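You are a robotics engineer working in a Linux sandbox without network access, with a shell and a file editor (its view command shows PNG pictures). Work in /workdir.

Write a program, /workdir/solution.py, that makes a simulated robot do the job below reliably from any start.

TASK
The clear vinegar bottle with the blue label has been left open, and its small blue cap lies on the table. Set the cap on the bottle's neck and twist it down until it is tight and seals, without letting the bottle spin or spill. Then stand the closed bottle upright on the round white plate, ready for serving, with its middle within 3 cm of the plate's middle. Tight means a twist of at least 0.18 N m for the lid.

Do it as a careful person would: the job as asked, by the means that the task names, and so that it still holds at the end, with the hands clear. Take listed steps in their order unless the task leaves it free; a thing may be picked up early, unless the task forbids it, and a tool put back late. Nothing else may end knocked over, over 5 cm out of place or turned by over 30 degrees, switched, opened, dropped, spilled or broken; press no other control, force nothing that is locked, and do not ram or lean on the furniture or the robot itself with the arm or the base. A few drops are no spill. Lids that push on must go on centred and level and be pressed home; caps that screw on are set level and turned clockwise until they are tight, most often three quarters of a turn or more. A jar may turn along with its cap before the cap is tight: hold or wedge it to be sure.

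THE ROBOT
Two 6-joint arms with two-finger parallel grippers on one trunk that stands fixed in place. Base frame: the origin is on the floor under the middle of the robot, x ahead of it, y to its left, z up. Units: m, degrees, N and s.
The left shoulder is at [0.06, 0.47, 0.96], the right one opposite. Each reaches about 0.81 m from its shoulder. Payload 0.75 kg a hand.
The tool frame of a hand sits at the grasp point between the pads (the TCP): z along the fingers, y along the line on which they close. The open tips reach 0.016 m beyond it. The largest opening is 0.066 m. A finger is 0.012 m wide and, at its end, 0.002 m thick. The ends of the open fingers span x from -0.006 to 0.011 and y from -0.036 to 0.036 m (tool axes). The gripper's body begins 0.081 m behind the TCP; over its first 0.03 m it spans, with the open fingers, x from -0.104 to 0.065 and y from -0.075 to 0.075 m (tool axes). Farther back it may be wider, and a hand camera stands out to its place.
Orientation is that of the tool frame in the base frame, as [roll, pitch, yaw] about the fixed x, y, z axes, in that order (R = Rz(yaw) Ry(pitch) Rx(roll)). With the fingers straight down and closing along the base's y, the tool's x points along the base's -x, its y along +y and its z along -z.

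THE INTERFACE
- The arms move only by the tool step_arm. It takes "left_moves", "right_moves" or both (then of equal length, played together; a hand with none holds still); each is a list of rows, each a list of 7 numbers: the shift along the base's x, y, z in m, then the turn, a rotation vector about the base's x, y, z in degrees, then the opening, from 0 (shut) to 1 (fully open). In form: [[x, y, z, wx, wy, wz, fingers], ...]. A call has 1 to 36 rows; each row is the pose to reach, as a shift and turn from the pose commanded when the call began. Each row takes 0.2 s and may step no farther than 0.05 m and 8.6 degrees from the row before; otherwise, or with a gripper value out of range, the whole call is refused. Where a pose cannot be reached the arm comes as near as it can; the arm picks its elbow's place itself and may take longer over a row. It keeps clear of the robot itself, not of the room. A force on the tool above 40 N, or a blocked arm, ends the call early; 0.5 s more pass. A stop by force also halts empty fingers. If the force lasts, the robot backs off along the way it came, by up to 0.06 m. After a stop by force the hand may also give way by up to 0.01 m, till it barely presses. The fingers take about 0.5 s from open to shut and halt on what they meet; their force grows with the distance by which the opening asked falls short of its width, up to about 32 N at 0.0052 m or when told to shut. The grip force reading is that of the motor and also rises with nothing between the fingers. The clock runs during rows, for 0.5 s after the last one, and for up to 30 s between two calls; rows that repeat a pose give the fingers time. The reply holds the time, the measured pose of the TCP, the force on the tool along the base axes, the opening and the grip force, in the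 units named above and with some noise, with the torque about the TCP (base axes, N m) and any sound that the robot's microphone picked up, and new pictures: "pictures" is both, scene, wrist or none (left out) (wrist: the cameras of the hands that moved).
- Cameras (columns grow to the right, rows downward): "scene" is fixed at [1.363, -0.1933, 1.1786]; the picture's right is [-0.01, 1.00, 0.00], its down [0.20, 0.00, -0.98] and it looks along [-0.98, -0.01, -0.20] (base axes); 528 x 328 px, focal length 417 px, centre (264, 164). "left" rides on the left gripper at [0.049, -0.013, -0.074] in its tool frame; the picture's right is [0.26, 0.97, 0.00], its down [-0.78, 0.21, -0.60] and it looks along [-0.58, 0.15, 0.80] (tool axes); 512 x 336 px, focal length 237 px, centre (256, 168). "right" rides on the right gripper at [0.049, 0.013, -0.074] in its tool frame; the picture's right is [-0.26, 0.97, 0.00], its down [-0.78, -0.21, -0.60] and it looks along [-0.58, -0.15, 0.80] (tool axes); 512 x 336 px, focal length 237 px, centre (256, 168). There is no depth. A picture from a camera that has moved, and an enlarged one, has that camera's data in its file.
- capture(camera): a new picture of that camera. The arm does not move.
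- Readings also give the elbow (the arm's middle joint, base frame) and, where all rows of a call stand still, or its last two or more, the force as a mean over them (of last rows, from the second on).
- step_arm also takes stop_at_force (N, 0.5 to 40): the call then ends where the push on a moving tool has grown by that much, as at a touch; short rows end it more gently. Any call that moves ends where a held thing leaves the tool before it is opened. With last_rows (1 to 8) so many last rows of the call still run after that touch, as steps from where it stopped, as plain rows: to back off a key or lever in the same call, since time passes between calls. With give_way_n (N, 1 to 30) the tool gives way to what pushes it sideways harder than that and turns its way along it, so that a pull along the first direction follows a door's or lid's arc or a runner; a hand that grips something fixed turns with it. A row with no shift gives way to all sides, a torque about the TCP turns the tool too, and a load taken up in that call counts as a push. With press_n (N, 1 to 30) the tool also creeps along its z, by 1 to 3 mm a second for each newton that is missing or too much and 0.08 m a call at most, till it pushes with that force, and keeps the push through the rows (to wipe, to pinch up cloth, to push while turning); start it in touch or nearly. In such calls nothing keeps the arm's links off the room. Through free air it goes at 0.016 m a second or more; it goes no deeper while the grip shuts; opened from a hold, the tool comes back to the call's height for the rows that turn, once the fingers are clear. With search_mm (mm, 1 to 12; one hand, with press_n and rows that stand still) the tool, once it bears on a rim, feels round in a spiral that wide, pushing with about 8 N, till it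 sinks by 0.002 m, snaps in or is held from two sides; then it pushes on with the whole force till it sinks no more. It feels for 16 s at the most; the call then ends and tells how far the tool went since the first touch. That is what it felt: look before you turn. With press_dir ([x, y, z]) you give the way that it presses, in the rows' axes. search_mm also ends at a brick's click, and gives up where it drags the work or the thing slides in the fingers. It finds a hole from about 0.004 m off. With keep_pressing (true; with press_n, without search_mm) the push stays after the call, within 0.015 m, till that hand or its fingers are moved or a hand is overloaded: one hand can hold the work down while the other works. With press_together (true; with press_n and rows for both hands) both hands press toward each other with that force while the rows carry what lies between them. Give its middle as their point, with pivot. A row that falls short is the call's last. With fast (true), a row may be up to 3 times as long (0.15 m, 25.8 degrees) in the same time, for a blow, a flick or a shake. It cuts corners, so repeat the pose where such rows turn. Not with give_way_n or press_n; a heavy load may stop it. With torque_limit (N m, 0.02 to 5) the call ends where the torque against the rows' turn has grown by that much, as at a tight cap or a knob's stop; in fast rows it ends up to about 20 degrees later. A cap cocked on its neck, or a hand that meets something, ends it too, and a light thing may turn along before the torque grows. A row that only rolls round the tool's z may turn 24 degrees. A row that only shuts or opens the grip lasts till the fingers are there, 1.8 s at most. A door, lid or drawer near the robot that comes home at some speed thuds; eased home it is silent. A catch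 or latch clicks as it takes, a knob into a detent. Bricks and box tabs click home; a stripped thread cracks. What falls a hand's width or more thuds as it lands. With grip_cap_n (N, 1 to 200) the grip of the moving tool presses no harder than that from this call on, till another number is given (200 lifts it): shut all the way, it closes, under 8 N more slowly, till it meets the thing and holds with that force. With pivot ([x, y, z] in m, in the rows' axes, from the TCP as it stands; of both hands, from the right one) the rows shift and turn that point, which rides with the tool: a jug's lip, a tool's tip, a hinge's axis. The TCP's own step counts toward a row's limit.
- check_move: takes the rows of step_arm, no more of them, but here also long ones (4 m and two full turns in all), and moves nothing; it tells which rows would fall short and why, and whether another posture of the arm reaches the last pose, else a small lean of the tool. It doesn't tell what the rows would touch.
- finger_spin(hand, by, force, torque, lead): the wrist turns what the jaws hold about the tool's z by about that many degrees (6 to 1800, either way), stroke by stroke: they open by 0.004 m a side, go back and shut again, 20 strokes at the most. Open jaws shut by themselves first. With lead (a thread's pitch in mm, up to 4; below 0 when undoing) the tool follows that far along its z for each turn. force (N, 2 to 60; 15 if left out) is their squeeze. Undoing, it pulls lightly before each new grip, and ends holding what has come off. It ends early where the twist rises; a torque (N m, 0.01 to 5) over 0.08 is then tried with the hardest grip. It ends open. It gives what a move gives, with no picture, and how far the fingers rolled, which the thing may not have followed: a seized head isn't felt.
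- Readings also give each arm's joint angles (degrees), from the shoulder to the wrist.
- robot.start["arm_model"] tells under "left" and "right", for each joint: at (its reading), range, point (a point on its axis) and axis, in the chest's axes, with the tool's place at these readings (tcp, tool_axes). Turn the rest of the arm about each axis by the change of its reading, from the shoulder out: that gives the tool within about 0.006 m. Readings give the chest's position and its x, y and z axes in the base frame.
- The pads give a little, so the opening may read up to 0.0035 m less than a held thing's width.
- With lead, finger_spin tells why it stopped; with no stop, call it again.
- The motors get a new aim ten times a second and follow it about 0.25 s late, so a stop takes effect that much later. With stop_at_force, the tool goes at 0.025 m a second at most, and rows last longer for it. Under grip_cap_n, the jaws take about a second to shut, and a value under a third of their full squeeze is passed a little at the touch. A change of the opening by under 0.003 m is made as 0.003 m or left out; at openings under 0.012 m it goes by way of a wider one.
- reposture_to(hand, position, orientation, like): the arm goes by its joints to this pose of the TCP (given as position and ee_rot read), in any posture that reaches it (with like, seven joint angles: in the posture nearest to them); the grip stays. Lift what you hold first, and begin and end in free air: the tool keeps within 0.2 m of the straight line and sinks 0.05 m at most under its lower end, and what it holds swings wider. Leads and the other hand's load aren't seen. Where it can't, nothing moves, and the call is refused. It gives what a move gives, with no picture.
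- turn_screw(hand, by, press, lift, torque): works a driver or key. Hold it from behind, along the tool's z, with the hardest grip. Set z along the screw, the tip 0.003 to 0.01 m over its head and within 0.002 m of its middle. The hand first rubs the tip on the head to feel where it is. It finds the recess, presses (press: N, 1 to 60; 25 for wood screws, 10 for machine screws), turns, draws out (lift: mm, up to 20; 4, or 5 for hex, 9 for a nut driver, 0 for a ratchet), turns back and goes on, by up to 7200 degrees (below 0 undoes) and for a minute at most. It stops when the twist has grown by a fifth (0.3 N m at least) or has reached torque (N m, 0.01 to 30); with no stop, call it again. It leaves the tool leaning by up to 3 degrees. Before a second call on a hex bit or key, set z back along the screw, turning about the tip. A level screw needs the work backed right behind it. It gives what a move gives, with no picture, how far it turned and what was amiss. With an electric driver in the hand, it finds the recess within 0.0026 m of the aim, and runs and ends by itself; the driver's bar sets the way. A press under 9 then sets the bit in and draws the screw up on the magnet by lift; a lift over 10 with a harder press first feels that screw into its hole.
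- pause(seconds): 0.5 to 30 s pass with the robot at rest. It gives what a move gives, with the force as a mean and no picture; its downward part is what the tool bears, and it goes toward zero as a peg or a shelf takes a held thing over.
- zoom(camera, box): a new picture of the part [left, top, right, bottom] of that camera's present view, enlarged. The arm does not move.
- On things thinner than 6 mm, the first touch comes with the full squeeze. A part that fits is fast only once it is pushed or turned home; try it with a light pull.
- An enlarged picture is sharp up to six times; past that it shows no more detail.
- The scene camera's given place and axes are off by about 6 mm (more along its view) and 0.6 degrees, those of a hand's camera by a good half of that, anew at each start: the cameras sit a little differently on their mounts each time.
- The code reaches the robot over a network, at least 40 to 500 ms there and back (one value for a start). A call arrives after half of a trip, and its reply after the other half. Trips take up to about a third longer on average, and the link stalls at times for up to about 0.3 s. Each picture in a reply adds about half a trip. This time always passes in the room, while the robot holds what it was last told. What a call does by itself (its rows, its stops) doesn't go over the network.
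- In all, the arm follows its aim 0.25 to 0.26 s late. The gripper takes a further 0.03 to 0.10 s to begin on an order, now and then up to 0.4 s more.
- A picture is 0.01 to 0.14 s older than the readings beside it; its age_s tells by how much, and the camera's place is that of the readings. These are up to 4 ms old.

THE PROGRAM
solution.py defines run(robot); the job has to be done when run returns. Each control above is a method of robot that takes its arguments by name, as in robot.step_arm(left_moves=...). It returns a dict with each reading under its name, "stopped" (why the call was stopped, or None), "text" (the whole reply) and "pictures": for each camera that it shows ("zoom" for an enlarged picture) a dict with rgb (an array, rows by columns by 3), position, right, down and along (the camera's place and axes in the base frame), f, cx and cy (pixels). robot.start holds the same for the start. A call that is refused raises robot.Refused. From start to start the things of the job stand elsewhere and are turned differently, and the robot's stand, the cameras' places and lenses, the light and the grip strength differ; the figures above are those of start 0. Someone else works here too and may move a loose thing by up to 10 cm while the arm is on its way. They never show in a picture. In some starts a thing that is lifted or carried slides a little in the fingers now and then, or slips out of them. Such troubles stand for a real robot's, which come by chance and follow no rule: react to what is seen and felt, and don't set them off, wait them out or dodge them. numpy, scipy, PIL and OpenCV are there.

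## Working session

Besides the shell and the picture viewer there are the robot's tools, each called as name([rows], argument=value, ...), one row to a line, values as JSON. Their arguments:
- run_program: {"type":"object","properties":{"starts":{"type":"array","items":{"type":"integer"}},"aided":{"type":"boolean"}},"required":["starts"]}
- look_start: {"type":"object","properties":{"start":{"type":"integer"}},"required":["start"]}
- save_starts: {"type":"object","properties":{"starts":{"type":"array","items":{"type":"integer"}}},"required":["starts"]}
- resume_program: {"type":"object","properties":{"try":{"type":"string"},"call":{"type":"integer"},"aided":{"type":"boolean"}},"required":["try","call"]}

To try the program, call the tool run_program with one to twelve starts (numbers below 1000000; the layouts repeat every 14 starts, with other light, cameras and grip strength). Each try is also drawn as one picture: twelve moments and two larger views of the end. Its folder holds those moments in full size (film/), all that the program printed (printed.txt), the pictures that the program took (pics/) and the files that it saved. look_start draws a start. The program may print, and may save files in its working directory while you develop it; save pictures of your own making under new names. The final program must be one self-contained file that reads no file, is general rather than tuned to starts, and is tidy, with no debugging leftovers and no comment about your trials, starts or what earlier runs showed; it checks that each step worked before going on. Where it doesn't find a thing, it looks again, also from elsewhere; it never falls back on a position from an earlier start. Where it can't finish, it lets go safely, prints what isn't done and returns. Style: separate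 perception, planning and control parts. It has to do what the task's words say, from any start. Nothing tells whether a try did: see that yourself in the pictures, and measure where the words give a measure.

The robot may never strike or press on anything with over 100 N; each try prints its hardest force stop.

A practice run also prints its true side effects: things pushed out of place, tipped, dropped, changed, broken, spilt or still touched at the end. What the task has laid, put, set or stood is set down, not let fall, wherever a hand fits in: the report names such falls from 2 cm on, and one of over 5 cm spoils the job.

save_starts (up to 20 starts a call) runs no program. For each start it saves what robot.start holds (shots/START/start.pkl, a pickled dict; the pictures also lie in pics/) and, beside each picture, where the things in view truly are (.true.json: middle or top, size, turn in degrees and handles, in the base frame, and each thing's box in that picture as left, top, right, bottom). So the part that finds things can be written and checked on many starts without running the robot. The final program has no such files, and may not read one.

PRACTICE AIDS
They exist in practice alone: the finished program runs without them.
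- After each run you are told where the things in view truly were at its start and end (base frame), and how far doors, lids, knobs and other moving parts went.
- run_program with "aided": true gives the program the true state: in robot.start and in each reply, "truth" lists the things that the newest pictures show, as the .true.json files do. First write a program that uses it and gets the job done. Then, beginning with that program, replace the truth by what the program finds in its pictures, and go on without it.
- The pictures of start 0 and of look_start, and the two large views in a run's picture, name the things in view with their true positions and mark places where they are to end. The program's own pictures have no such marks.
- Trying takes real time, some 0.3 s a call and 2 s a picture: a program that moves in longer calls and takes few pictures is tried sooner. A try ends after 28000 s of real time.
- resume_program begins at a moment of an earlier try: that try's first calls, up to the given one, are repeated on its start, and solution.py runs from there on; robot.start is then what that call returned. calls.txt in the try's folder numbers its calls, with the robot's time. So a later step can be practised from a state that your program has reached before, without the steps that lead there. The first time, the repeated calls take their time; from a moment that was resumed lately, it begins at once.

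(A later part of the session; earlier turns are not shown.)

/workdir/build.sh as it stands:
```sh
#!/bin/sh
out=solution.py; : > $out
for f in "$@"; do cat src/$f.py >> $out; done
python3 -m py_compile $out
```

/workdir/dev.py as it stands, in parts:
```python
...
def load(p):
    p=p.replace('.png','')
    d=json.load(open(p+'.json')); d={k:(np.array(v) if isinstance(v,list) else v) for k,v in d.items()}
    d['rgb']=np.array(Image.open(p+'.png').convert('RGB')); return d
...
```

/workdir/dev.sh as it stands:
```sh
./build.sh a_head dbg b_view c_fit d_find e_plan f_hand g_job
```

```bash
cd /workdir; cat src/g_job.py
```

```text
class Scout:
    """Looks for things with the scene camera and, from one place after another, with the right hand's."""

    LOOKOUTS = ((0.36, -0.12), (0.36, 0.14), (0.52, -0.1), (0.52, 0.14), (0.42, -0.33), (0.27, -0.05))

    def __init__(self, rig):
        self.rig = rig

    def watch(self, point):
        """Aim the right hand's camera at a point."""
        hand, (position, rotation) = self.rig.right, watching(point)
        motion = hand.motion_to(position, rotation)
        if norm(motion[:3]) > 0.04 or norm(motion[3:]) > 0.15:
            hand.rise()
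            hand.move(position, rotation)
        return hand

    def search(self, name, detect, z, near=None):
        """The first place that detect(camera, view) gives; `near` is where the right hand looks first."""
        first = [] if near is None else [near]
        for lookout in (*first, None, *self.LOOKOUTS):
            camera = self.rig.scene if lookout is None else self.watch(at_height(lookout, z))
            place = detect(camera, camera.look())
            if place is not None:
                debug('FOUND', name, camera.name, place, truth(self.rig))
                return place
        raise Trouble(f"the {name} is nowhere to be seen")

    @staticmethod
    def confirm(camera, view, candidates, fit_body, least):
        """The first candidate whose outline holds in an enlarged picture."""
        for place in candidates:
            fit = fit_body(camera.zoom(view, place, 0.035), place, search=0.008, height_known=True)
            debug('   confirm', fit.centre, fit.support)
            if fit.support > least:
                return fit.centre
        return None

    def ring(self, near=None):
        return self.search("bottle", lambda camera, view: self.confirm(
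            camera, view, ring_candidates(view), fit_ring, 0.55), TABLE_Z + RING_HEIGHT, near)

    def cap(self, near=None):
        return self.search("cap", lambda camera, view: self.confirm(
            camera, view, cap_candidates(view), fit_cap, 0.6), TABLE_Z, near)

    def plate(self, near=None):
        return self.search("plate", lambda camera, view: find_plate(view), TABLE_Z, near)

    def top(self, ring, capped):
        """The ring's place as the right hand sees it, given a near guess with the right height."""
        hand = self.watch(ring)
        fit = fit_top(hand.zoom(hand.look(), ring, 0.055), ring, capped, search=0.04, height_known=True)
        debug('TOP', fit.centre, fit.support, truth(self.rig))
        return fit.centre if fit.support > 0.45 else None


class Bottle:
    """Handles the bottle by its neck, with a hand that lies level."""

    def __init__(self):
        self.ring, self.hand, self.in_hand = None, None, NECK_GRIP
        self.capped, self.lifted = False, False

    @property
    def held(self):
        return self.hand is not None and self.hand.holds(NECK_RADIUS)

    def sight(self, search):
        """Update the ring's place from the hand's own camera."""
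        fit = fit_top(self.hand.look(), self.ring, self.capped, search=search)
        debug('ring', fit.centre, fit.support, (self.hand.to_tool(fit.centre) * 1000).round(1), truth(self.hand.rig))
        if fit.support < 0.4 or abs(fit.centre[2] - self.ring[2]) > 0.03:
            raise Setback("the bottle's neck is not where it was")
        self.ring = fit.centre

    def grasp(self, hand):
        """Come at the standing bottle in short steps, looking after each, and take its neck."""
        self.hand, self.lifted = hand, False
        hand.take_posture(level=True)
        hand.grip(FULL_GAP)
        rotation, height = pointing_level(hand.name, self.ring), self.ring[2]
        for back, rise, search in ((0.16, 0.1, 0.05), (0.13, 0.04, 0.025), (0.085, 0.03, 0.015), (0.04, 0.012, 0.012)):
            stand_off = at_height(self.ring, height + rise) - rotation.apply(NECK_GRIP + back * UP)
            if apart(stand_off, hand.position) > 0.08:
                hand.move(at_height(stand_off, hand.position[2]), rotation)
            hand.settle(stand_off, rotation, 0.007, tries=2)
            self.sight(search)
        self.close_in(rotation)

    def close_in(self, rotation):
        for _ in range(5):
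            self.hand.settle(self.ring - rotation.apply(NECK_GRIP), rotation, 0.0018, speed=0.06)
            self.sight(0.008)
            if norm(self.hand.to_tool(self.ring) - NECK_GRIP) < 0.0025:
                break
        self.hand.grip(0.034)
        self.hand.grip(0.0)
        self.in_hand = self.hand.to_tool(self.ring)
        self.check_grip()

    def check_grip(self):
        """See where the neck sits in the fingers; gives how far it has slid down."""
        if not self.held:
            raise Setback("the bottle is not in the fingers")
        self.ring = self.hand.to_base(self.in_hand)
        self.sight(0.022)
        self.in_hand = self.hand.to_tool(self.ring)
        return NECK_GRIP[0] - self.in_hand[0]

    def hover(self, foot):
        """Hold the bottle with its foot at this place; gives how far it has slid down."""
        self.lifted = True
        rotation = pointing_level(self.hand.name, foot)
        self.hand.settle(foot + RING_HEIGHT * UP - rotation.apply(self.in_hand), rotation, 0.005, speed=0.07)
        return self.check_grip()

    def carry(self, path, is_free):
        """Follow the path; a bottle that slides is stood down at the next free place and taken anew."""
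        for foot in path:
            if self.hover(foot) > 0.005 and not self.capped:
                self.hover(foot)
                if is_free(foot):
                    self.stand_upright()
                    self.hover(foot)

    def set_down(self, floor):
        """Lower the bottle until the hand sinks no more."""
        hand, rotation, stalls = self.hand, self.hand.rotation, 0
        place = hand.position

        def foot_height():
            return hand.to_base(self.in_hand)[2] - RING_HEIGHT - floor

        while stalls < 2:
            if foot_height() < -0.025:
                raise Setback("the bottle found nothing to stand on")
            before = hand.position[2]
            hand.move(at_height(place, before - max(0.007, foot_height() - 0.012)), rotation, speed=0.03)
            stalls = stalls + 1 if before - hand.position[2] < 0.0025 else 0
        debug('DOWN', foot_height(), truth(hand.rig))
        self.check_grip()
        if foot_height() > 0.014:
            raise Setback("something is under the bottle")
        self.lifted = False

    def loosen(self):
        """Open gently, so that a leaning bottle rights itself without rocking."""
        self.hand.grip(0.031)
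        self.hand.grip(FULL_GAP)

    def stand_upright(self):
        """Set the bottle on the table, let it right itself and take it anew."""
        if self.lifted:
            self.set_down(TABLE_Z)
        self.loosen()
        self.sight(0.012)
        self.close_in(pointing_level(self.hand.name, self.ring))

    def leave(self):
        """Open the hand and draw it back and up."""
        hand, self.hand = self.hand, None
        if hand.opening < 1:
            hand.grip(0.031)
            hand.grip(FULL_GAP)
        hand.move(hand.to_base(-0.045 * UP) + 0.012 * UP, speed=0.08)
        hand.move(at_height(hand.to_base(-0.03 * UP), 1.16))


class Cap:
    """Handles the cap with the right hand, while the left holds the bottle and watches from the side."""

    WOUND, WRIST_END = -155.0, 155.0

    def __init__(self, rig, bottle):
        self.hand, self.helper, self.bottle = rig.right, rig.left, bottle
        self.place, self.in_hand = None, CAP_GRIP
        self.friction, self.tight = 0.0, False

    @property
    def held(self):
        return self.hand.holds(CAP_RADIUS) and not self.hand.lies_level

    def upright(self):
        """The hand's present heading, with the fingers straight down."""
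        return pointing_down(bearing(self.hand.rotation.apply([1, 0, 0]), (0, 0)))

    def close_in(self, steps, rotation, sight):
        """Come down on the cap, looking after each step, and take it; sight(view, search) gives its fit."""
        hand = self.hand
        for rise, search in steps + ((0.0, 0.006),) * 5:
            hand.settle(self.place + rise * UP - rotation.apply(CAP_GRIP), rotation, 0.0015 + rise / 12,
                        tries=2 if rise else 4, speed=0.06 + rise)
            fit = sight(hand.look(), search)
            debug('cap', fit.centre, fit.support, (hand.to_tool(fit.centre) * 1000).round(1), truth(hand.rig))
            if fit.support < 0.4:
                raise Setback("the cap is not where it was")
            self.place = fit.centre
            if norm(hand.to_tool(self.place) - CAP_GRIP) < 0.002:
                break
        hand.grip(0.04)
        hand.grip(0.0)
        self.in_hand = hand.to_tool(self.place)
        if not self.held:
            raise Setback("the fingers missed the cap")

    def pick(self):
        hand, rotation = self.hand, pointing_down(0 if self.place[0] > 0.31 else 70)
        hand.grip(FULL_GAP)
        hand.move(within_reach(at_height(self.place, SAFE_Z), 0.49), rotation)
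        self.close_in(((0.14, 0.02), (0.07, 0.012), (0.025, 0.008)), rotation,
                      lambda view, search: fit_cap(view, self.place, search=search))
        hand.move(hand.position + 0.035 * UP, rotation, speed=0.06)
        self.check_grip()

    def check_grip(self):
        hand = self.hand
        if not self.held:
            raise Setback("the cap is not in the fingers")
        guess = hand.to_base(self.in_hand)
        fit = fit_cap(hand.look(), guess, -hand.rotation.apply(UP), search=0.008)
        debug('CAP IN HAND', (hand.to_tool(fit.centre) * 1000).round(1), fit.support, hand.read('finger_gap'), truth(hand.rig))
        if fit.support > 0.3:
            self.in_hand = hand.to_tool(fit.centre)

    def put_down(self, spot):
        hand, rotation = self.hand, pointing_down(0)
        hand.rise()
        hand.move(within_reach(at_height(spot, SAFE_Z), 0.49), rotation)
        self.place = at_height(spot, TABLE_Z + CAP_HEIGHT / 2)
        hand.settle(self.place + 0.025 * UP - rotation.apply(self.in_hand), rotation, 0.005)
        hand.settle(self.place - 0.002 * UP - rotation.apply(self.in_hand), rotation, 0.003, tries=2, speed=0.04)
        hand.grip(FULL_GAP)
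        hand.rise()

    def wind_wrist(self):
        """Turn the wrist back for a long stroke, and feel its own friction on the way forward."""
        self.hand.roll(self.WOUND - 9 - self.hand.wrist)
        felt = []
        for _ in range(3):
            self.hand.roll(3.0)
            felt.append(self.hand.twist)
        self.friction = float(np.clip(np.mean(felt), 0.0, 0.2))
        debug('friction', felt)

    def side_view(self):
        """An enlarged picture of the neck from the left hand, and the ring's place in it."""
        if not self.bottle.held:
            raise Setback("the bottle is not in the fingers")
        ring = self.helper.to_base(self.bottle.in_hand)
        view = self.helper.zoom(self.helper.look(), ring + 0.018 * UP, 0.03)
        fit = fit_ring(view, ring, search=0.003)
        debug('  side', fit.centre, fit.support, truth(self.hand.rig))
        return view, fit.centre if fit.support > 0.4 else ring

    def align(self):
        """Bring the cap just over the bottle's mouth."""
        hand, hover = self.hand, (ON_RIM + 0.005) * UP
        ring = self.helper.to_base(self.bottle.in_hand)
        hand.move(ring + hover + 0.04 * UP - CAP_GRIP * [0, 0, -1], self.upright())
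        self.wind_wrist()
        self.check_grip()
        rotation = self.upright()
        hand.settle(ring + hover + 0.015 * UP - rotation.apply(self.in_hand), rotation, 0.004)
        frame_gap = np.zeros(3)  # between the two hands' reckoning
        for attempt in range(8):
            hand.settle(ring + hover + frame_gap - rotation.apply(self.in_hand), rotation, 0.0015, tries=3, speed=0.05)
            view, ring = self.side_view()
            fit = fit_cap(view, hand.to_base(self.in_hand) - frame_gap, search=0.012)
            miss = fit.centre - ring - hover
            debug('ALIGN', (miss * 1000).round(1), fit.support, (frame_gap * 1000).round(1))
            if fit.support < 0.3:
                frame_gap = frame_gap - 0.002 * UP
                continue
            frame_gap = hand.to_base(self.in_hand) - fit.centre
            if norm(miss[:2]) < 0.0015 + 0.0003 * attempt and miss[2] < 0.003:
                return
        raise Setback("the cap could not be lined up with the neck")

    def seat(self):
        self.align()
        self.hand.step([np.zeros(6)] * 10, press_n=6, search_mm=4)
        lift = cap_lift(*self.side_view())
        if lift is None or lift > SEATED + 0.003:
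            raise Setback("the cap did not drop onto the neck")
        self.bottle.capped = True

    def take_again(self):
        """Take the cap on the neck with the wrist wound back."""
        hand = self.hand
        hand.grip(FULL_GAP)
        hand.rise()
        ring = self.helper.to_base(self.bottle.in_hand)
        hand.move(at_height(ring, SAFE_Z), self.upright())
        self.wind_wrist()
        self.place = ring + SCREWED_DOWN * UP

        def sight(view, search):
            fit = fit_top(view, self.place - SCREWED_DOWN * UP, True, search=search)
            return Fit(fit.centre + SCREWED_DOWN * UP, UP, fit.support)

        self.close_in(((0.04, 0.02),), self.upright(), sight)

    def screw(self):
        """Turn clockwise, in ever smaller steps as the twist grows; gives the angle and the last twist."""
        hand, felt, turned, bearing_since = self.hand, [0.0], 0.0, None
        while turned < 1100:
            if not self.held or hand.wrist > self.WRIST_END:
                self.take_again()
            angle = float(np.clip(0.75 * (TWIST_AIM - felt[-1]) / TWIST_PER_DEGREE, 1.5, 14))
            hand.roll(angle, per_row=7.0, press_n=5)
            turned += angle
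            felt.append(hand.twist - self.friction)
            twist = np.mean(felt[-2:])
            debug('turn', round(turned), round(felt[-1], 2), hand.position, hand.wrist, hand.read('finger_gap'))
            if twist < 0.1:
                bearing_since = None
            elif bearing_since is None:
                bearing_since = turned
            if twist > TWIST_AIM or (bearing_since and turned - bearing_since > 30):
                return turned, twist
        return turned, 0.0

    def tighten(self):
        turned, twist = self.screw()
        lift = cap_lift(*self.side_view())
        debug('SCREWED', turned, twist, lift)
        if lift is None or lift > SCREWED_DOWN + 0.0017:
            self.hand.roll(self.WOUND - 10 - self.hand.wrist, per_row=8.0)
            self.bottle.capped = False
            raise Setback("the cap did not take the thread")
        if twist < TIGHT + 0.02:
            raise Setback("the cap did not come tight")
        self.tight = True
        self.hand.grip(FULL_GAP)
        self.hand.rise()


class Job:
    """The steps of the task, each checked, and the way back from a setback."""

    def __init__(self, robot):
        self.rig = Rig(robot)
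        self.left, self.right = self.rig.left, self.rig.right
        self.scout, self.bottle = Scout(self.rig), Bottle()
        self.cap = Cap(self.rig, self.bottle)
        self.area = self.plate = None

    def survey(self):
        self.left.move(np.array([0.26, 0.28, 1.15]), pointing_down(-20))
        self.right.move(np.array([0.3, -0.2, 1.14]), pointing_down(0))
        self.area = self.rig.cloth.extent([self.left.calibrate(), self.right.calibrate(), self.rig.scene.look()])
        debug('AREA', self.area)

    def move_bottle(self, cap):
        """Stand the bottle clear of the cap's place or, with no such place, where the cap is to go on."""
        self.plate = self.scout.plate() if not self.right.lies_level else self.plate
        spot = best_spot(self.bottle.ring, cap, self.plate, self.area)
        debug('SPOT', spot)
        obstacles = [(self.plate, PLATE_RADIUS)] + ([] if cap is None else [(cap, CAP_RADIUS)])
        self.bottle.carry(carry_path(self.bottle.ring, spot, obstacles),
                          lambda place: room_on_table(place, self.plate, self.area) > -0.01
                          and (cap is None or apart(place, cap) > 0.07))

    def register(self):
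        """Make the left hand's reckoning agree with the right's on where the held bottle is."""
        seen = self.scout.top(self.bottle.ring, self.bottle.capped)
        if seen is not None:
            self.left.offset[:2] += (seen - self.bottle.ring)[:2]
            self.bottle.ring = self.left.to_base(self.bottle.in_hand)
        return seen is not None

    def fetch_bottle(self):
        """The right hand brings a bottle that stands too far off for the left."""
        self.plate, cap = self.scout.plate(), self.scout.cap()
        self.bottle.grasp(self.right)
        self.move_bottle(cap)
        self.bottle.set_down(TABLE_Z)
        self.bottle.leave()
        self.right.take_posture(level=False)

    def hold_bottle(self):
        if self.bottle.held:
            self.bottle.check_grip()
            return
        if not self.bottle.capped:
            self.bottle.ring = self.scout.ring(self.scout.ring())
        if apart(self.bottle.ring, SHOULDER["left"]) > LEVEL_REACH:
            self.fetch_bottle()
            self.bottle.ring = self.scout.ring(self.bottle.ring)
        self.bottle.grasp(self.left)
        self.register()

    def take_cap(self):
        self.cap.place = self.scout.cap(self.scout.cap())
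        if room_for_cap(self.bottle.ring, self.cap.place) < 0:
            self.move_bottle(self.cap.place)
            self.bottle.set_down(TABLE_Z)
            self.register()
            self.cap.place = self.scout.cap(self.cap.place)
        if room_for_cap(self.bottle.ring, self.cap.place) < -0.012:
            raise Setback("the cap lies too near the bottle")
        self.cap.pick()

    def close_bottle(self):
        self.hold_bottle()
        if not self.bottle.capped:
            if not self.cap.held:
                self.take_cap()
            if self.bottle.lifted or apart(self.bottle.ring, SHOULDER["right"]) > UPRIGHT_REACH + 0.025:
                self.right.rise()
                self.scout.watch(self.bottle.ring)
                self.move_bottle(None)
            self.bottle.stand_upright()
            self.cap.check_grip()
            self.register()
            self.cap.seat()
        self.cap.tighten()

    def off_plate(self):
        """How far the held bottle is from the plate's middle, by a fresh look at both."""
        self.plate = self.scout.plate(self.bottle.ring)
        self.register()
        debug('OFF PLATE', (self.bottle.ring - self.plate)[:2] * 1000, truth(self.rig))
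        return apart(self.bottle.ring, self.plate)

    def serve_bottle(self):
        bottle = self.bottle
        self.hold_bottle()
        self.plate = self.scout.plate()
        self.scout.watch(self.plate + RING_HEIGHT * UP)
        for _ in range(5):
            bottle.carry(carry_path(bottle.ring, self.plate, [(self.plate, 1.0)]), lambda place: False)
            if self.off_plate() < 0.012:
                bottle.set_down(self.plate[2])
                if self.off_plate() < 0.018:
                    break
        else:
            raise Setback("the bottle did not come to the plate's middle")
        bottle.leave()
        self.plate = self.scout.plate(bottle.ring)
        seen = self.scout.top(at_height(bottle.ring, self.plate[2] + RING_HEIGHT), capped=True)
        if seen is None:
            raise Setback("the bottle is not seen standing on the plate")
        bottle.ring = seen
        if apart(seen, self.plate) > 0.024:
            raise Setback("the bottle stands off the plate's middle")

    def recover(self):
        """Bring both hands to a state from which the job can go on."""
        bottle = self.bottle
        if not self.right.lies_level:
            if bottle.capped or not self.cap.held:
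                self.right.grip(FULL_GAP)
            self.right.rise()
        if bottle.hand is self.right and bottle.held and bottle.lifted:
            bottle.set_down(TABLE_Z)
        if bottle.hand is self.right or (bottle.hand and not bottle.held):
            bottle.leave()
        self.right.take_posture(level=False)

    def let_go(self):
        pass

    def do(self):
        self.survey()
        for _ in range(8):
            try:
                if not self.cap.tight:
                    self.close_bottle()
                self.serve_bottle()
                return
            except Setback as setback:
                print(f"Trying again: {setback}.")
                self.recover()
        raise Trouble("too many setbacks")


def run(robot):
    job = Job(robot)
    try:
        job.do()
        print("Done: the cap is tight and the bottle stands on the plate.")
    except Trouble as trouble:
        job.let_go()
        print(f"Not done: {trouble}.")
    finally:  # debug
        dump()  # debug
```

```bash
cd /workdir; ./dev.sh; wc -l solution.py; cat lv.py sheet.py data.py
```

```text
1221 solution.py
import sys, pickle, numpy as np
from sheet import sheet
L,N=pickle.load(open(sys.argv[1]+'/log.pkl','rb'))
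I=[(i+1,c,p['rgb']) for i,(k,a,r) in enumerate(L) for c,p in (r.get('pictures') or {}).items()]
if len(sys.argv)<3: print(' '.join(f'{i}{c[0]}' for i,c,_ in I))
else:
    want=[int(x) for x in sys.argv[3:]]
    sel=[x for w in want for x in I if x[0]==w]
    cols=int(sys.argv[2])
    sheet([x[2] for x in sel],'view/a.png',cols,[x[:2] for x in sel],scale=min(1,3/cols))
import sys, numpy as np
from PIL import Image, ImageDraw
def sheet(files,out,cols=3,labels=None,scale=1):
    ims=[Image.open(f).convert('RGB') if isinstance(f,str) else Image.fromarray(f) for f in files]
    if scale!=1: ims=[i.resize((int(i.width*scale),int(i.height*scale)),Image.LANCZOS) for i in ims]
    w=max(i.width for i in ims);h=max(i.height for i in ims)
    rows=(len(ims)+cols-1)//cols
    S=Image.new('RGB',(w*cols,h*rows))
    d=ImageDraw.Draw(S)
    for k,i in enumerate(ims):
        S.paste(i,((k%cols)*w,(k//cols)*h))
        if labels: 
            d.rectangle([(k%cols)*w,(k//cols)*h,(k%cols)*w+6*len(str(labels[k]))+4,(k//cols)*h+12],fill=(0,0,0))
            d.text(((k%cols)*w+2,(k//cols)*h),str(labels[k]),fill=(255,255,0))
    S.save(out)
if __name__=='__main__':
    sheet(sys.argv[3:],sys.argv[1],int(sys.argv[2]),labels=[f[-30:] for f in sys.argv[3:]])
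import pickle,glob,numpy as np
def lib(parts='a_head dbg b_view c_fit d_find'):
    ns={}
    import os
    exec(''.join(open(f'src/{f}.py').read() for f in parts.split() if os.path.exists(f'src/{f}.py')),ns)
    ns['debug']=lambda *a:None
    return type('M',(),{k:(staticmethod(v) if callable(v) and not isinstance(v,type) else v) for k,v in ns.items() if not k.startswith('__')})
def survey(M):
    for s in range(14):
        run=glob.glob(f'runs/01[23]_start{s}')[0]
        _,N=pickle.load(open(run+'/log.pkl','rb'))
        T={t['name']:np.array(t['centre']) for n in N for t in n[5]}
        for n in N: yield s,n[1],M.View(n[2],n[3],n[4]),T
```

run_program(starts=[0], aided=true)

```text
start 0: the program ran to its end; ended at 113 s after 131 calls; force stops 8, the hardest at 40 N; side effects: vinegar is still touched; vinegar does not stay where it was left; picture: runs/014_start0/film.png
truly, at the start (base frame, m): vinegar bottle middle [0.502, -0.099, 0.866], turned 27.0 degrees; side plate middle [0.438, 0.25, 0.76], turned 90.0 degrees
truly, at the end (base frame, m): vinegar bottle middle [0.502, -0.097, 0.872], turned 28.0 degrees; side plate middle [0.438, 0.25, 0.76], turned 90.0 degrees; water cup middle [0.618, -0.003, 0.774], turned -122.0 degrees; lid middle [0.39, -0.2, 0.759], turned -90.0 degrees; palm syrup cup middle [0.662, -0.146, 0.77], turned -110.0 degrees; tamarind cup middle [0.633, 0.162, 0.772], turned -104.0 degrees; sugar bowl middle [0.753, -0.304, 0.778], turned -97.0 degrees; dark wooden spoon middle [0.826, -0.192, 0.764], turned -82.0 degrees; large banana leaf middle [0.807, -0.244, 0.754], its own corners [[0.711, -0.094, 0.778], [0.718, -0.403, 0.764], [0.91, -0.395, 0.75], [0.899, -0.086, 0.77]], 100% lying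 open; crispy fried fish middle [0.813, 0.15, 0.788], turned -95.0 degrees; small banana leaf middle [0.772, 0.155, 0.771], its own corners [[0.715, 0.247, 0.775], [0.714, 0.07, 0.774], [0.828, 0.065, 0.77], [0.838, 0.241, 0.77]], 100% lying open; garlic cup middle [0.626, 0.27, 0.77], turned 28.0 degrees; chopping board middle [0.79, 0.156, 0.76], turned -91.0 degrees; kitchen paper middle [0.812, 0.145, 0.773], its own corners [[0.75, 0.28, 0.781], [0.727, 0.023, 0.785], [0.875, 0.009, 0.774], [0.897, 0.266, 0.789]], 100% lying open
Trying again: the left hand was stopped (stopped in row 3 (left hand): the force on the tool passed its limit at 40 N (the readings are from after the stop); the commanded pose is now the measured one).
Trying again: the left hand was stopped (stopped in row 3 (left hand): the force on the tool passed its limit at 40 N (the readings are from after the stop); the commanded pose is now the measured one).
Trying again: the left hand was stopped (stopped in row 4 (left hand): the force on the tool passed its limit at 40 N (the readings are from after the stop); the commanded pose is now the measured one).
Trying again: the left hand was stopped (stopped in row 4 (left hand): the force on the tool passed its limit at 40 N (the readings are from after the stop); the commanded pose is now the measured one).
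Trying again: the left hand was stopped (stopped in row 4 (left hand): the force on the tool passed its limit at 40 N (the readings are from after the stop); the commanded pose is now the measured one).
Trying again: the left hand was stopped (stopped in row 3 (left hand): the force on the tool passed its limit at 40 N (the readings are from after the stop); the commanded pose is now the measured one).
Trying again: the left hand was stopped (stopped in row 4 (left hand): the force on the tool passed its limit at 40 N (the readings are from after the stop); the commanded pose is now the measured one).
Trying again: the left hand was stopped (stopped in row 3 (left hand): the force on the tool passed its limit at 40 N (the readings are from after the stop); the commanded pose is now the measured one).
Not done: too many setbacks.
```

```bash
cd /workdir; cut -c1-260 runs/014_start0/debug.txt | head -90
```

```text
[1]   move left [0.26 0.28 1.15] err [ 4.3 -0.1  7.2] [ 1.2 -0.2 -0.2] [9.2, -9.5, 9.3] [42.2, -12.9, 0.0, 85.3, 1.1, 107.1, 22.7]
[2]   move right [ 0.3  -0.2   1.14] err [-1.2  2.7  7.1] [ 1.5  0.5 -0.2] [-10.6, -13.4, -15.3] [49.5, 3.9, 0.0, 68.4, -1.4, 108.6, 48.8]
[3] calibrate left [ 0.0478 -0.013  -0.0689] 0.2945
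[3]   look left [ 3.8 -1.1 -6.3] [0.     0.     0.7904]
[4] calibrate right [ 0.0437  0.015  -0.0711] 0.3378
[4]   look right [-2.3 -0.2  2.6] [ 0.      0.     -0.8434]
[5] AREA [[ 0.225 -0.595]
 [ 0.573  0.617]]
[6]    cand [ 0.496  -0.098   0.9655] 11.6651
[7]    confirm [ 0.499  -0.0993  0.9655] 0.7539
[7] FOUND bottle scene [ 0.499  -0.0993  0.9655] vin[0.502,-0.099,0.866]t0y27 sid[0.438,0.25,0.76]t0y90 lid[0.39,-0.2,0.759]t0y-90
[8]   move right [ 0.3809 -0.199   1.14  ] err [-0.2 -2.4  0.3] [-0.5 -1.4  0.1] [12.7, 11.6, 11.5] [38.6, -2.1, 0.0, 79.9, 3.0, 79.7, -13.3]
[9]   look right [-3.3 -0.7  2.4] [0.     0.     0.5035]
[9]    cand [ 0.504  -0.102   0.9655] 35.0423
[9]    cand [ 0.442  -0.152   0.9655] 16.9596
[9]    cand [0.524  0.174  0.9655] 8.1951
[10]    confirm [ 0.5032 -0.1023  0.9655] 0.9274
[10] FOUND bottle right [ 0.5032 -0.1023  0.9655] vin[0.502,-0.099,0.866]t0y27 sid[0.438,0.25,0.76]t0y90 lid[0.39,-0.2,0.759]t0y-90
[11]   move left [0.3  0.2  1.18] err [ 2.5 -2.2 -4.5] [0. 0. 0.] [-11.3, 12.8, -17.2] [47.8, 6.2, 0.0, 59.7, 1.1, 114.3, 28.5]
[14]   move left [0.3788 0.003  1.1715] err [-0.9 -1.6 -2.5] [ 0.3 -0.7  0.7] [-8.7, 12.3, -3.1] [63.7, 5.6, 0.0, 100.4, -122.6, 27.5, -53.4]
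[15]   move left [0.3788 0.003  1.049 ] err [-0.7 -0.3  0.2] [-0.1  0.1  0.1] [2.8, -2.9, 7.0] [63.9, 15.9, 0.0, 111.8, -144.4, 43.6, -27.6]
[16]   look left [ 8.7  3.1 -3.7] [0.     0.     1.2317]
[16] ring [ 0.5213 -0.0806  0.967 ] 0.8367 [-89.8 -25.5 160.2] vin[0.502,-0.099,0.866]t0y27 sid[0.438,0.25,0.76]t0y90 lid[0.39,-0.2,0.759]t0y-90
[17]   move left [0.4197 0.0054 0.989 ] err [-1.   0.3 -1.6] [-0.7 -0.4 -0.3] [-7.6, 12.4, 5.3] [60.3, 26.4, 0.0, 108.7, -147.3, 48.8, -13.6]
[18]   look left [ 8.3  3.1 -4.2] [0.    0.    0.599]
[18] ring [ 0.5223 -0.0796  0.9665] 0.9197 [-18.2  -2.  134.5] vin[0.502,-0.099,0.866]t0y27 sid[0.438,0.25,0.76]t0y90 lid[0.39,-0.2,0.759]t0y-90
[19]   move left [ 0.4551 -0.0228  0.979 ] err [ 0.6 -0.2  0.2] [-0.1 -0.6  0.2] [-10.0, 13.8, 4.4] [58.0, 33.6, 0.0, 97.3, -148.4, 45.2, -14.3]
[20]   look left [ 8.6  2.9 -3.9] [0.     0.     0.7314]
[20] ring [ 0.5229 -0.0795  0.9665] 0.9106 [-12.4  -0.   87.8] vin[0.502,-0.099,0.866]t0y27 sid[0.438,0.25,0.76]t0y90 lid[0.39,-0.2,0.759]t0y-90
[21]   move left [ 0.49   -0.0517  0.961 ] err [-0.3  0.5 -0.5] [-0.  -0.1 -0.1] [-11.6, 15.5, 3.6] [56.3, 42.3, 0.0, 85.1, -149.0, 41.8, -15.1]
[22]   look left [ 8.8  2.8 -3.7] [0.     0.     0.8723]
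[22] ring [ 0.5234 -0.0798  0.9665] 0.8662 [ 5.7  0.2 44.2] vin[0.502,-0.099,0.866]t0y27 sid[0.438,0.25,0.76]t0y90 lid[0.39,-0.2,0.759]t0y-90
[23]   move left [ 0.5211 -0.0778  0.95  ] err [ 0.4  0.2 -1.5] [-0.3 -0.  -0.2] [-13.0, 16.1, 3.4] [55.0, 50.4, 0.0, 71.3, -147.1, 36.4, -18.5]
[24]   look left None [0.     0.     0.8723]
[24] ring [ 0.5236 -0.08    0.9665] 0.8463 [18.   0.4  3.1] vin[0.502,-0.099,0.866]t0y27 sid[0.438,0.25,0.76]t0y90 lid[0.39,-0.2,0.759]t0y-90
[27]   look left None [0.     0.     0.8723]
[27] ring [ 0.5243 -0.0796  0.9666] 0.8473 [17.2 -0.1  1.8] vin[0.502,-0.099,0.867]t0y27 sid[0.438,0.25,0.76]t0y90 lid[0.39,-0.2,0.759]t0y-90
[28]   look right [-3.4 -0.7  2.3] [0.     0.     0.8214]
[29] TOP [ 0.5029 -0.1024  0.9666] 0.8998 vin[0.502,-0.099,0.867]t0y27 sid[0.438,0.25,0.76]t0y90 lid[0.39,-0.2,0.759]t0y-90
[30]    cand [ 0.375 -0.201  0.759] 37.48809
[30]    cand [ 0.225 -0.045  0.759] 21.381435
[30]    cand [ 0.471 -0.108  0.759] 20.439861
[31]    confirm [ 0.3891 -0.2006  0.759 ] 0.6852
[31] FOUND cap scene [ 0.3891 -0.2006  0.759 ] vin[0.502,-0.099,0.867]t0y27 sid[0.438,0.25,0.76]t0y90 lid[0.39,-0.2,0.759]t0y-90
[32]   move right [ 0.2962 -0.2766  1.14  ] err [2.5 0.4 4.6] [-0.3  0.4 -0.1] [11.6, 6.9, 8.3] [36.9, -9.7, 0.0, 84.7, 3.4, 102.3, -14.3]
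[33]   look right [-2.6 -0.9  2.5] [ 0.      0.     -0.2365]
[33]    cand [ 0.393 -0.201  0.759] 69.323074
[33]    cand [ 0.522 -0.111  0.759] 21.343122
[33]    cand [ 0.537 -0.051  0.759] 15.667428
[34]    confirm [ 0.3897 -0.2033  0.759 ] 0.5861
[35]    confirm [ 0.521  -0.1189  0.759 ] 0.1434
[36]    confirm [ 0.5298 -0.0659  0.759 ] 0.1721
[37]    cand [ 0.375 -0.201  0.759] 36.683784
[37]    cand [ 0.225 -0.045  0.759] 22.487444
[37]    cand [ 0.471 -0.108  0.759] 21.197012
[38]    confirm [ 0.389  -0.2006  0.759 ] 0.6866
[38] FOUND cap scene [ 0.389  -0.2006  0.759 ] vin[0.502,-0.099,0.867]t0y27 sid[0.438,0.25,0.76]t0y90 lid[0.39,-0.2,0.759]t0y-90
[39]    plate [0.4352 0.2502 0.77  ] 0.94799906
[39] FOUND plate scene [0.4352 0.2502 0.759 ] vin[0.502,-0.099,0.867]t0y27 sid[0.438,0.25,0.76]t0y90 lid[0.39,-0.2,0.759]t0y-90
[39] SPOT [ 0.465 -0.05 ]
[40]   move left [ 0.5014 -0.1013  0.9663] err [ -0.   -0.4 -17. ] [-1.1 -1.4 -0.3] [-3.5, 5.3, -12.3] [55.0, 50.1, 0.0, 70.6, -144.9, 34.2, -20.5]
[41]   move left [ 0.5014 -0.1013  0.9663] err [  0.4  -0.6 -16.1] [-1.2 -1.   0.2] [13.6, -20.8, -17.8] [54.8, 50.0, 0.0, 70.7, -146.4, 34.1, -19.6]
[42]   move left [ 0.5014 -0.1013  0.9663] err [ -0.9  -1.2 -15.4] [-1.  -0.8  0.3] [18.2, -25.5, -22.3] [54.9, 50.0, 0.0, 70.9, -146.7, 34.5, -19.3]
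[43]   move left [ 0.5014 -0.1013  0.9663] err [  1.8   1.3 -14.7] [-1.1 -0.7 -0.2] [11.7, -15.9, -27.3] [54.7, 49.9, 0.0, 70.9, -146.1, 34.6, -19.9]
[44]   look left None [-21.3869 -22.8306   0.8723]
[44] ring [ 0.5042 -0.101   0.9686] 0.754 [17.1 -0.   1. ] vin[0.505,-0.097,0.869]t1y28 sid[0.438,0.25,0.76]t0y90 lid[0.39,-0.2,0.759]t0y-90
[45] STOP stopped in row 3 (left hand): the force on the tool passed its limit at 40 N (the readings are from after the stop); the commanded pose is now the measured one
[47]   look left None [-21.3869 -22.8306   0.8723]
[47] ring [ 0.5012 -0.1011  0.9666] 0.7942 [17.   0.1  0.7] vin[0.503,-0.097,0.867]t0y28 sid[0.438,0.25,0.76]t0y90 lid[0.39,-0.2,0.759]t0y-90
[48]    cand [ 0.375 -0.201  0.759] 37.17152
[48]    cand [ 0.471 -0.105  0.759] 25.092823
[48]    cand [ 0.225 -0.042  0.759] 22.39038
[49]    confirm [ 0.389  -0.2006  0.759 ] 0.6848
[49] FOUND cap scene [ 0.389  -0.2006  0.759 ] vin[0.503,-0.097,0.867]t0y28 sid[0.438,0.25,0.76]t0y90 lid[0.39,-0.2,0.759]t0y-90
[50]   look right [-2.5 -0.8  2.6] [ 0.      0.     -0.2008]
[50]    cand [ 0.39  -0.201  0.759] 78.75252
[50]    cand [ 0.528 -0.105  0.759] 20.469816
[50]    cand [ 0.537 -0.051  0.759] 15.391612
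[51]    confirm [ 0.3894 -0.2032  0.759 ] 0.611
[51] FOUND cap right [ 0.3894 -0.2032  0.759 ] vin[0.503,-0.097,0.867]t0y28 sid[0.438,0.25,0.76]t0y90 lid[0.39,-0.2,0.759]t0y-90
[52]    plate [0.4352 0.2502 0.77  ] 0.949133
[52] FOUND plate scene [0.4352 0.2502 0.759 ] vin[0.503,-0.097,0.867]t0y28 sid[0.438,0.25,0.76]t0y90 lid[0.39,-0.2,0.759]t0y-90
[52] SPOT [ 0.465 -0.05 ]
[53]   move left [ 0.5007 -0.1005  0.9665] err [  0.6  -1.2 -12.7] [-0.9 -0.8 -0.1] [-4.8, 6.0, -8.1] [54.9, 49.7, 0.0, 70.9, -146.1, 34.4, -19.7]
[54]   move left [ 0.5007 -0.1005  0.9665] err [  0.8  -0.7 -12. ] [-0.8 -0.5 -0. ] [12.6, -16.5, -11.9] [54.9, 49.6, 0.0, 71.0, -146.5, 34.7, -19.4]
[55]   move left [ 0.5007 -0.1005  0.9665] err [  0.5  -0.3 -12.6] [-0.7 -0.7  0.1] [17.9, -26.2, -19.8] [54.8, 49.6, 0.0, 71.2, -146.8, 34.7, -19.0]
[56] STOP stopped in row 3 (left hand): the force on the tool passed its limit at 40 N (the readings are from after the stop); the commanded pose is now the measured one
[58]   look left None [-21.3869 -22.8306   0.8723]
[58] ring [ 0.5019 -0.1007  0.9681] 0.7473 [17.1  0.1  0.6] vin[0.503,-0.097,0.868]t1y28 sid[0.438,0.25,0.76]t0y90 lid[0.39,-0.2,0.759]t0y-90
[59]    cand [ 0.378 -0.201  0.759] 36.990196
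```

View /workdir/runs/014_start0/film.png

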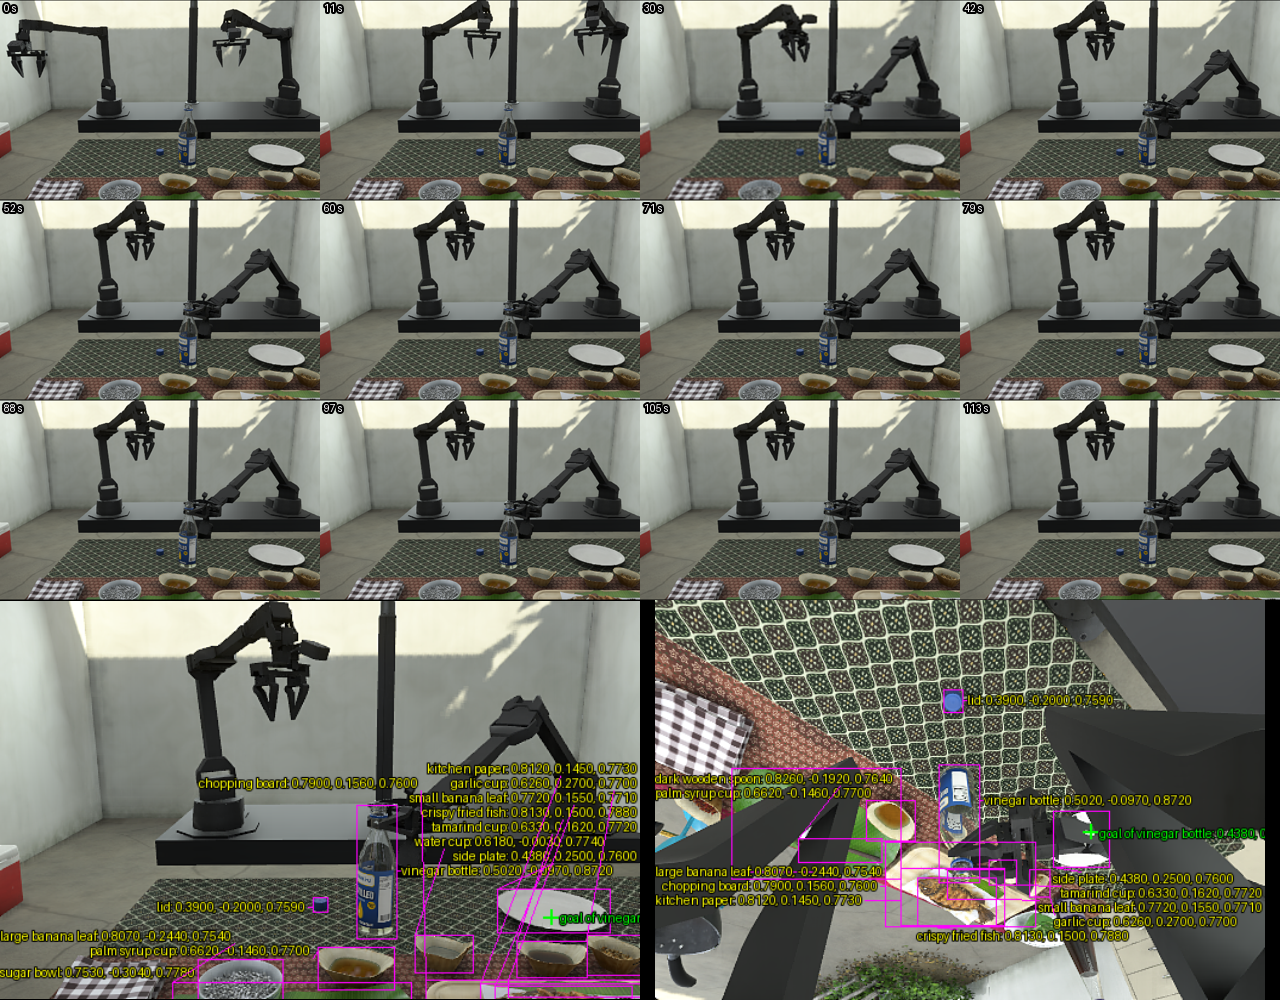

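```bash
cd /workdir; ls runs; cat kin.py; cat play.py | head -60; python3 - <<'E'
import pickle,numpy as np
L,N=pickle.load(open('runs/014_start0/log.pkl','rb'))
for i in (22,24,25,39,40,41,42,44):
    k,a,r=L[i]
    print(i+1,k,np.round(a.get('left_moves',[[0]])[0],4),np.round(a.get('left_moves',[[0]])[-1],4),len(a.get('left_moves',[])))
print(L[44][2]['text'])
print(L[40][2]['text'])
E
```

```text
002_start3
003_start2
004_start2
005_start2
006_start1
006_start12
006_start2
007_start3
007_start6
008_start3
009_start3
010_start2
010_start6
010_start9
011_start6
011_start9
012_start0
012_start1
012_start2
012_start3
012_start4
012_start5
012_start6
013_start10
013_start11
013_start12
013_start13
013_start7
013_start8
013_start9
014_start0
import numpy as np, pickle
from scipy.spatial.transform import Rotation as Rot
class Kin:
    def __init__(s, m):
        s.at=np.array(m['at']); s.rng=np.array(m['range']); s.pt=np.array(m['point'])+[0,0,0.96]; s.ax=np.array(m['axis'])
        s.tcp=np.array(m['tcp'])+[0,0,0.96]; s.R=np.array(m['tool_axes']).T
    def fk(s,q):
        p=s.tcp.copy(); R=s.R.copy()
        for j in range(6,-1,-1):
            if not s.ax[j].any(): continue
            r=Rot.from_rotvec(s.ax[j]/np.linalg.norm(s.ax[j])*np.radians(q[j]-s.at[j])).as_matrix()
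            p=s.pt[j]+r@(p-s.pt[j]); R=r@R
        return p,R
if __name__=='__main__':
    s=pickle.load(open('shots/0/start.pkl','rb')); s1=pickle.load(open('shots/5/start.pkl','rb'))
    for h in ('left','right'):
        k=Kin(s['arm_model'][h]); p,R=k.fk(s1[h+'_joint angles']); print(p,s1[h+'_position'],Rot.from_matrix(R).as_euler('xyz',degrees=True),s1[h+'_ee_rot'], s1[h+'_joint angles'])
        print(k.fk([0,0,0,90,0,0,0]))
import sys,pickle,numpy as np
from scipy.spatial.transform import Rotation as R
def fk(m,q):
    turn,shift,axes,pts=R.identity(),np.zeros(3),[],[]
    js=[j for j in range(7) if any(m['axis'][j])]
    for j,a in zip(js,q):
        ax=np.array(m['axis'][j],float);ax/=np.linalg.norm(ax)
        axes.append(turn.apply(ax));pts.append(turn.apply(m['point'][j])+shift)
        turn=turn*R.from_rotvec(ax*(a-np.radians(m['at'][j])));shift=pts[-1]-turn.apply(m['point'][j])
    tcp=turn.apply(m['tcp'])+shift
    J=np.vstack([np.cross(axes,tcp-np.array(pts)).T,np.transpose(axes)])
    return tcp,turn,J
def ik(m,q,dp,dr):
    p,r,_=fk(m,q); p=p+dp; r=dr*r; q=q.copy()
    for _ in range(15):
        a,b,J=fk(m,q); q+=np.linalg.solve(J.T@J+1e-7*np.eye(6),J.T@np.append(p-a,(r*b.inv()).as_rotvec()))
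    return q
def table(run,side):
    s=int(run.split('start')[1].strip('/'))
    st=pickle.load(open(f'shots/{s}/start.pkl','rb'));m=st['arm_model'][side]
    L,N=pickle.load(open(run+'/log.pkl','rb'))
    pose=lambda r:(np.array(r[side+'_position']),R.from_euler('xyz',r[side+'_ee_rot'],degrees=True),np.radians(np.delete(r[side+'_joint angles'],2)))
    cp,cr,q0=pose(st); out=[]
    for i,(c,a,r) in enumerate(L):
        if c=='reposture_to' and a['hand']==side: cp=np.array(a['position']);cr=R.from_euler('xyz',a['orientation'],degrees=True); q0=pose(r)[2]
        if c=='step_arm' and side+'_moves' in a:
            row=np.array(a[side+'_moves'][-1]); cp=cp+row[:3]; cr=R.from_rotvec(row[3:6],degrees=True)*cr
            if r['stopped'] or 'press_n' in a: break
            p,ro,q=pose(r); e=ik(m,q,cp-p,cr*ro.inv())-q
            J=fk(m,q)[2]; tau=J.T@np.append(r[side+'_contact_force'],r[side+'_torque'])
            out.append((i+1,np.degrees(e),np.degrees(q-q0),tau,np.degrees(q),(cp-p)*1000)); q0=q
    return out
if __name__=='__main__':
    np.set_printoptions(precision=1,suppress=True,linewidth=200,sign=' ',floatmode='fixed')
    for i,e,m,tau,q,d in table(*sys.argv[1:3]):
        print('%3d'%i,' '.join(f"{x:5.2f}{'+' if y>0.15 else '-' if y<-0.15 else ' '}" for x,y in zip(e,m)),'|',' '.join('%5.2f'%t for t in tau),'|',q[1:3],d)
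23 step_arm [0. 0. 0. 0. 0. 0. 1.] [ 0.0314 -0.0266 -0.0107 -0.0899  0.1543 -0.317   1.    ] 7
25 step_arm [0.     0.     0.     0.     0.     0.     0.5152] [0.     0.     0.     0.     0.     0.     0.5152] 3
26 step_arm [0. 0. 0. 0. 0. 0. 0.] [0. 0. 0. 0. 0. 0. 0.] 3
40 step_arm [-0.0022 -0.0022  0.0238 -1.5324 -1.0621 -0.1555  0.    ] [-0.0021 -0.0021  0.041  -1.8007 -0.8112  0.1031  0.    ] 4
41 step_arm [ 0.0016  0.0041 -0.0048  0.4289  0.1719  0.3111  0.    ] [ 0.0016  0.0045  0.0122 -0.6979 -1.1919  0.0167  0.    ] 4
42 step_arm [-0.0027 -0.0023  0.      0.      0.     -0.28    0.    ] [-0.0031 -0.0017  0.0161 -1.1902 -1.0041 -0.0953  0.    ] 4
43 step_arm [ 2.300e-03  2.100e-03 -2.000e-04  4.170e-02  4.870e-02  3.357e-01
  0.000e+00] [ 0.0032  0.0033  0.0152 -0.9227 -0.7162  0.5941  0.    ] 4
45 step_arm [-2.900e-03 -2.600e-03  2.000e-04 -4.220e-02 -5.000e-02 -3.996e-01
  0.000e+00] [-0.023   0.0218  0.0151 -1.1809 -0.7217 -0.5525  0.    ] 6
clock: 49.9
left_position: [0.5216, -0.0771, 0.9487]
left_ee_rot: [99.3, -80.9, 44.5]
left_contact_force: [-13.2, 17.5, 0.6]
left_torque: [-0.2, -0.37, 0.16]
left_finger_gap: 0.0236
left_grip_force: 32.3
left_joint angles: [54.9, 49.6, 0.0, 71.5, -145.8, 34.6, -19.8]
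left_elbow: [0.2129, 0.2509, 1.1091]
right_position: [0.2975, -0.2768, 1.1434]
right_ee_rot: [177.4, 3.2, -128.1]
right_contact_force: [-3.8, -3.5, -6.2]
right_torque: [0.2, -0.43, -0.04]
right_finger_gap: 0.066
right_grip_force: 0.2
right_joint angles: [36.9, -9.8, 0.0, 85.0, 3.4, 102.5, -14.3]
right_elbow: [0.0659, -0.4662, 1.2661]
left joints allow a turn about the tool's z of: [150.0, -190.0]
chest position: [-0.0, -0.0001, 0.96]
chest axes: [[1.0, 0.0, -0.0001], [0.0, 1.0, 0.0], [0.0001, 0.0, 1.0]]
stops so far: 1, the hardest at 40 N
stopped in row 3 (left hand): the force on the tool passed its limit at 40 N (the readings are from after the stop); the commanded pose is now the measured one
clock: 45.3
left_position: [0.5232, -0.0791, 0.9493]
left_ee_rot: [98.4, -81.0, 45.0]
left_contact_force: [13.6, -20.8, -17.8]
left_torque: [-0.03, -0.06, -0.03]
left_finger_gap: 0.0236
left_grip_force: 31.9
left_joint angles: [54.8, 50.0, 0.0, 70.7, -146.4, 34.1, -19.6]
left_elbow: [0.215, 0.2511, 1.1069]
right_position: [0.2981, -0.2768, 1.1435]
right_ee_rot: [177.4, 3.3, -128.1]
right_contact_force: [9.7, 6.3, 5.0]
right_torque: [0.29, -0.22, -0.02]
right_finger_gap: 0.066
right_grip_force: 0.1
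right_joint angles: [36.9, -9.8, 0.0, 84.9, 3.4, 102.4, -14.3]
right_elbow: [0.0659, -0.465, 1.266]
left joints allow a turn about the tool's z of: [150.0, -190.0]
chest position: [0.0001, -0.0001, 0.96]
chest axes: [[1.0, 0.0, -0.0001], [0.0, 1.0, 0.0], [0.0001, 0.0, 1.0]]
```

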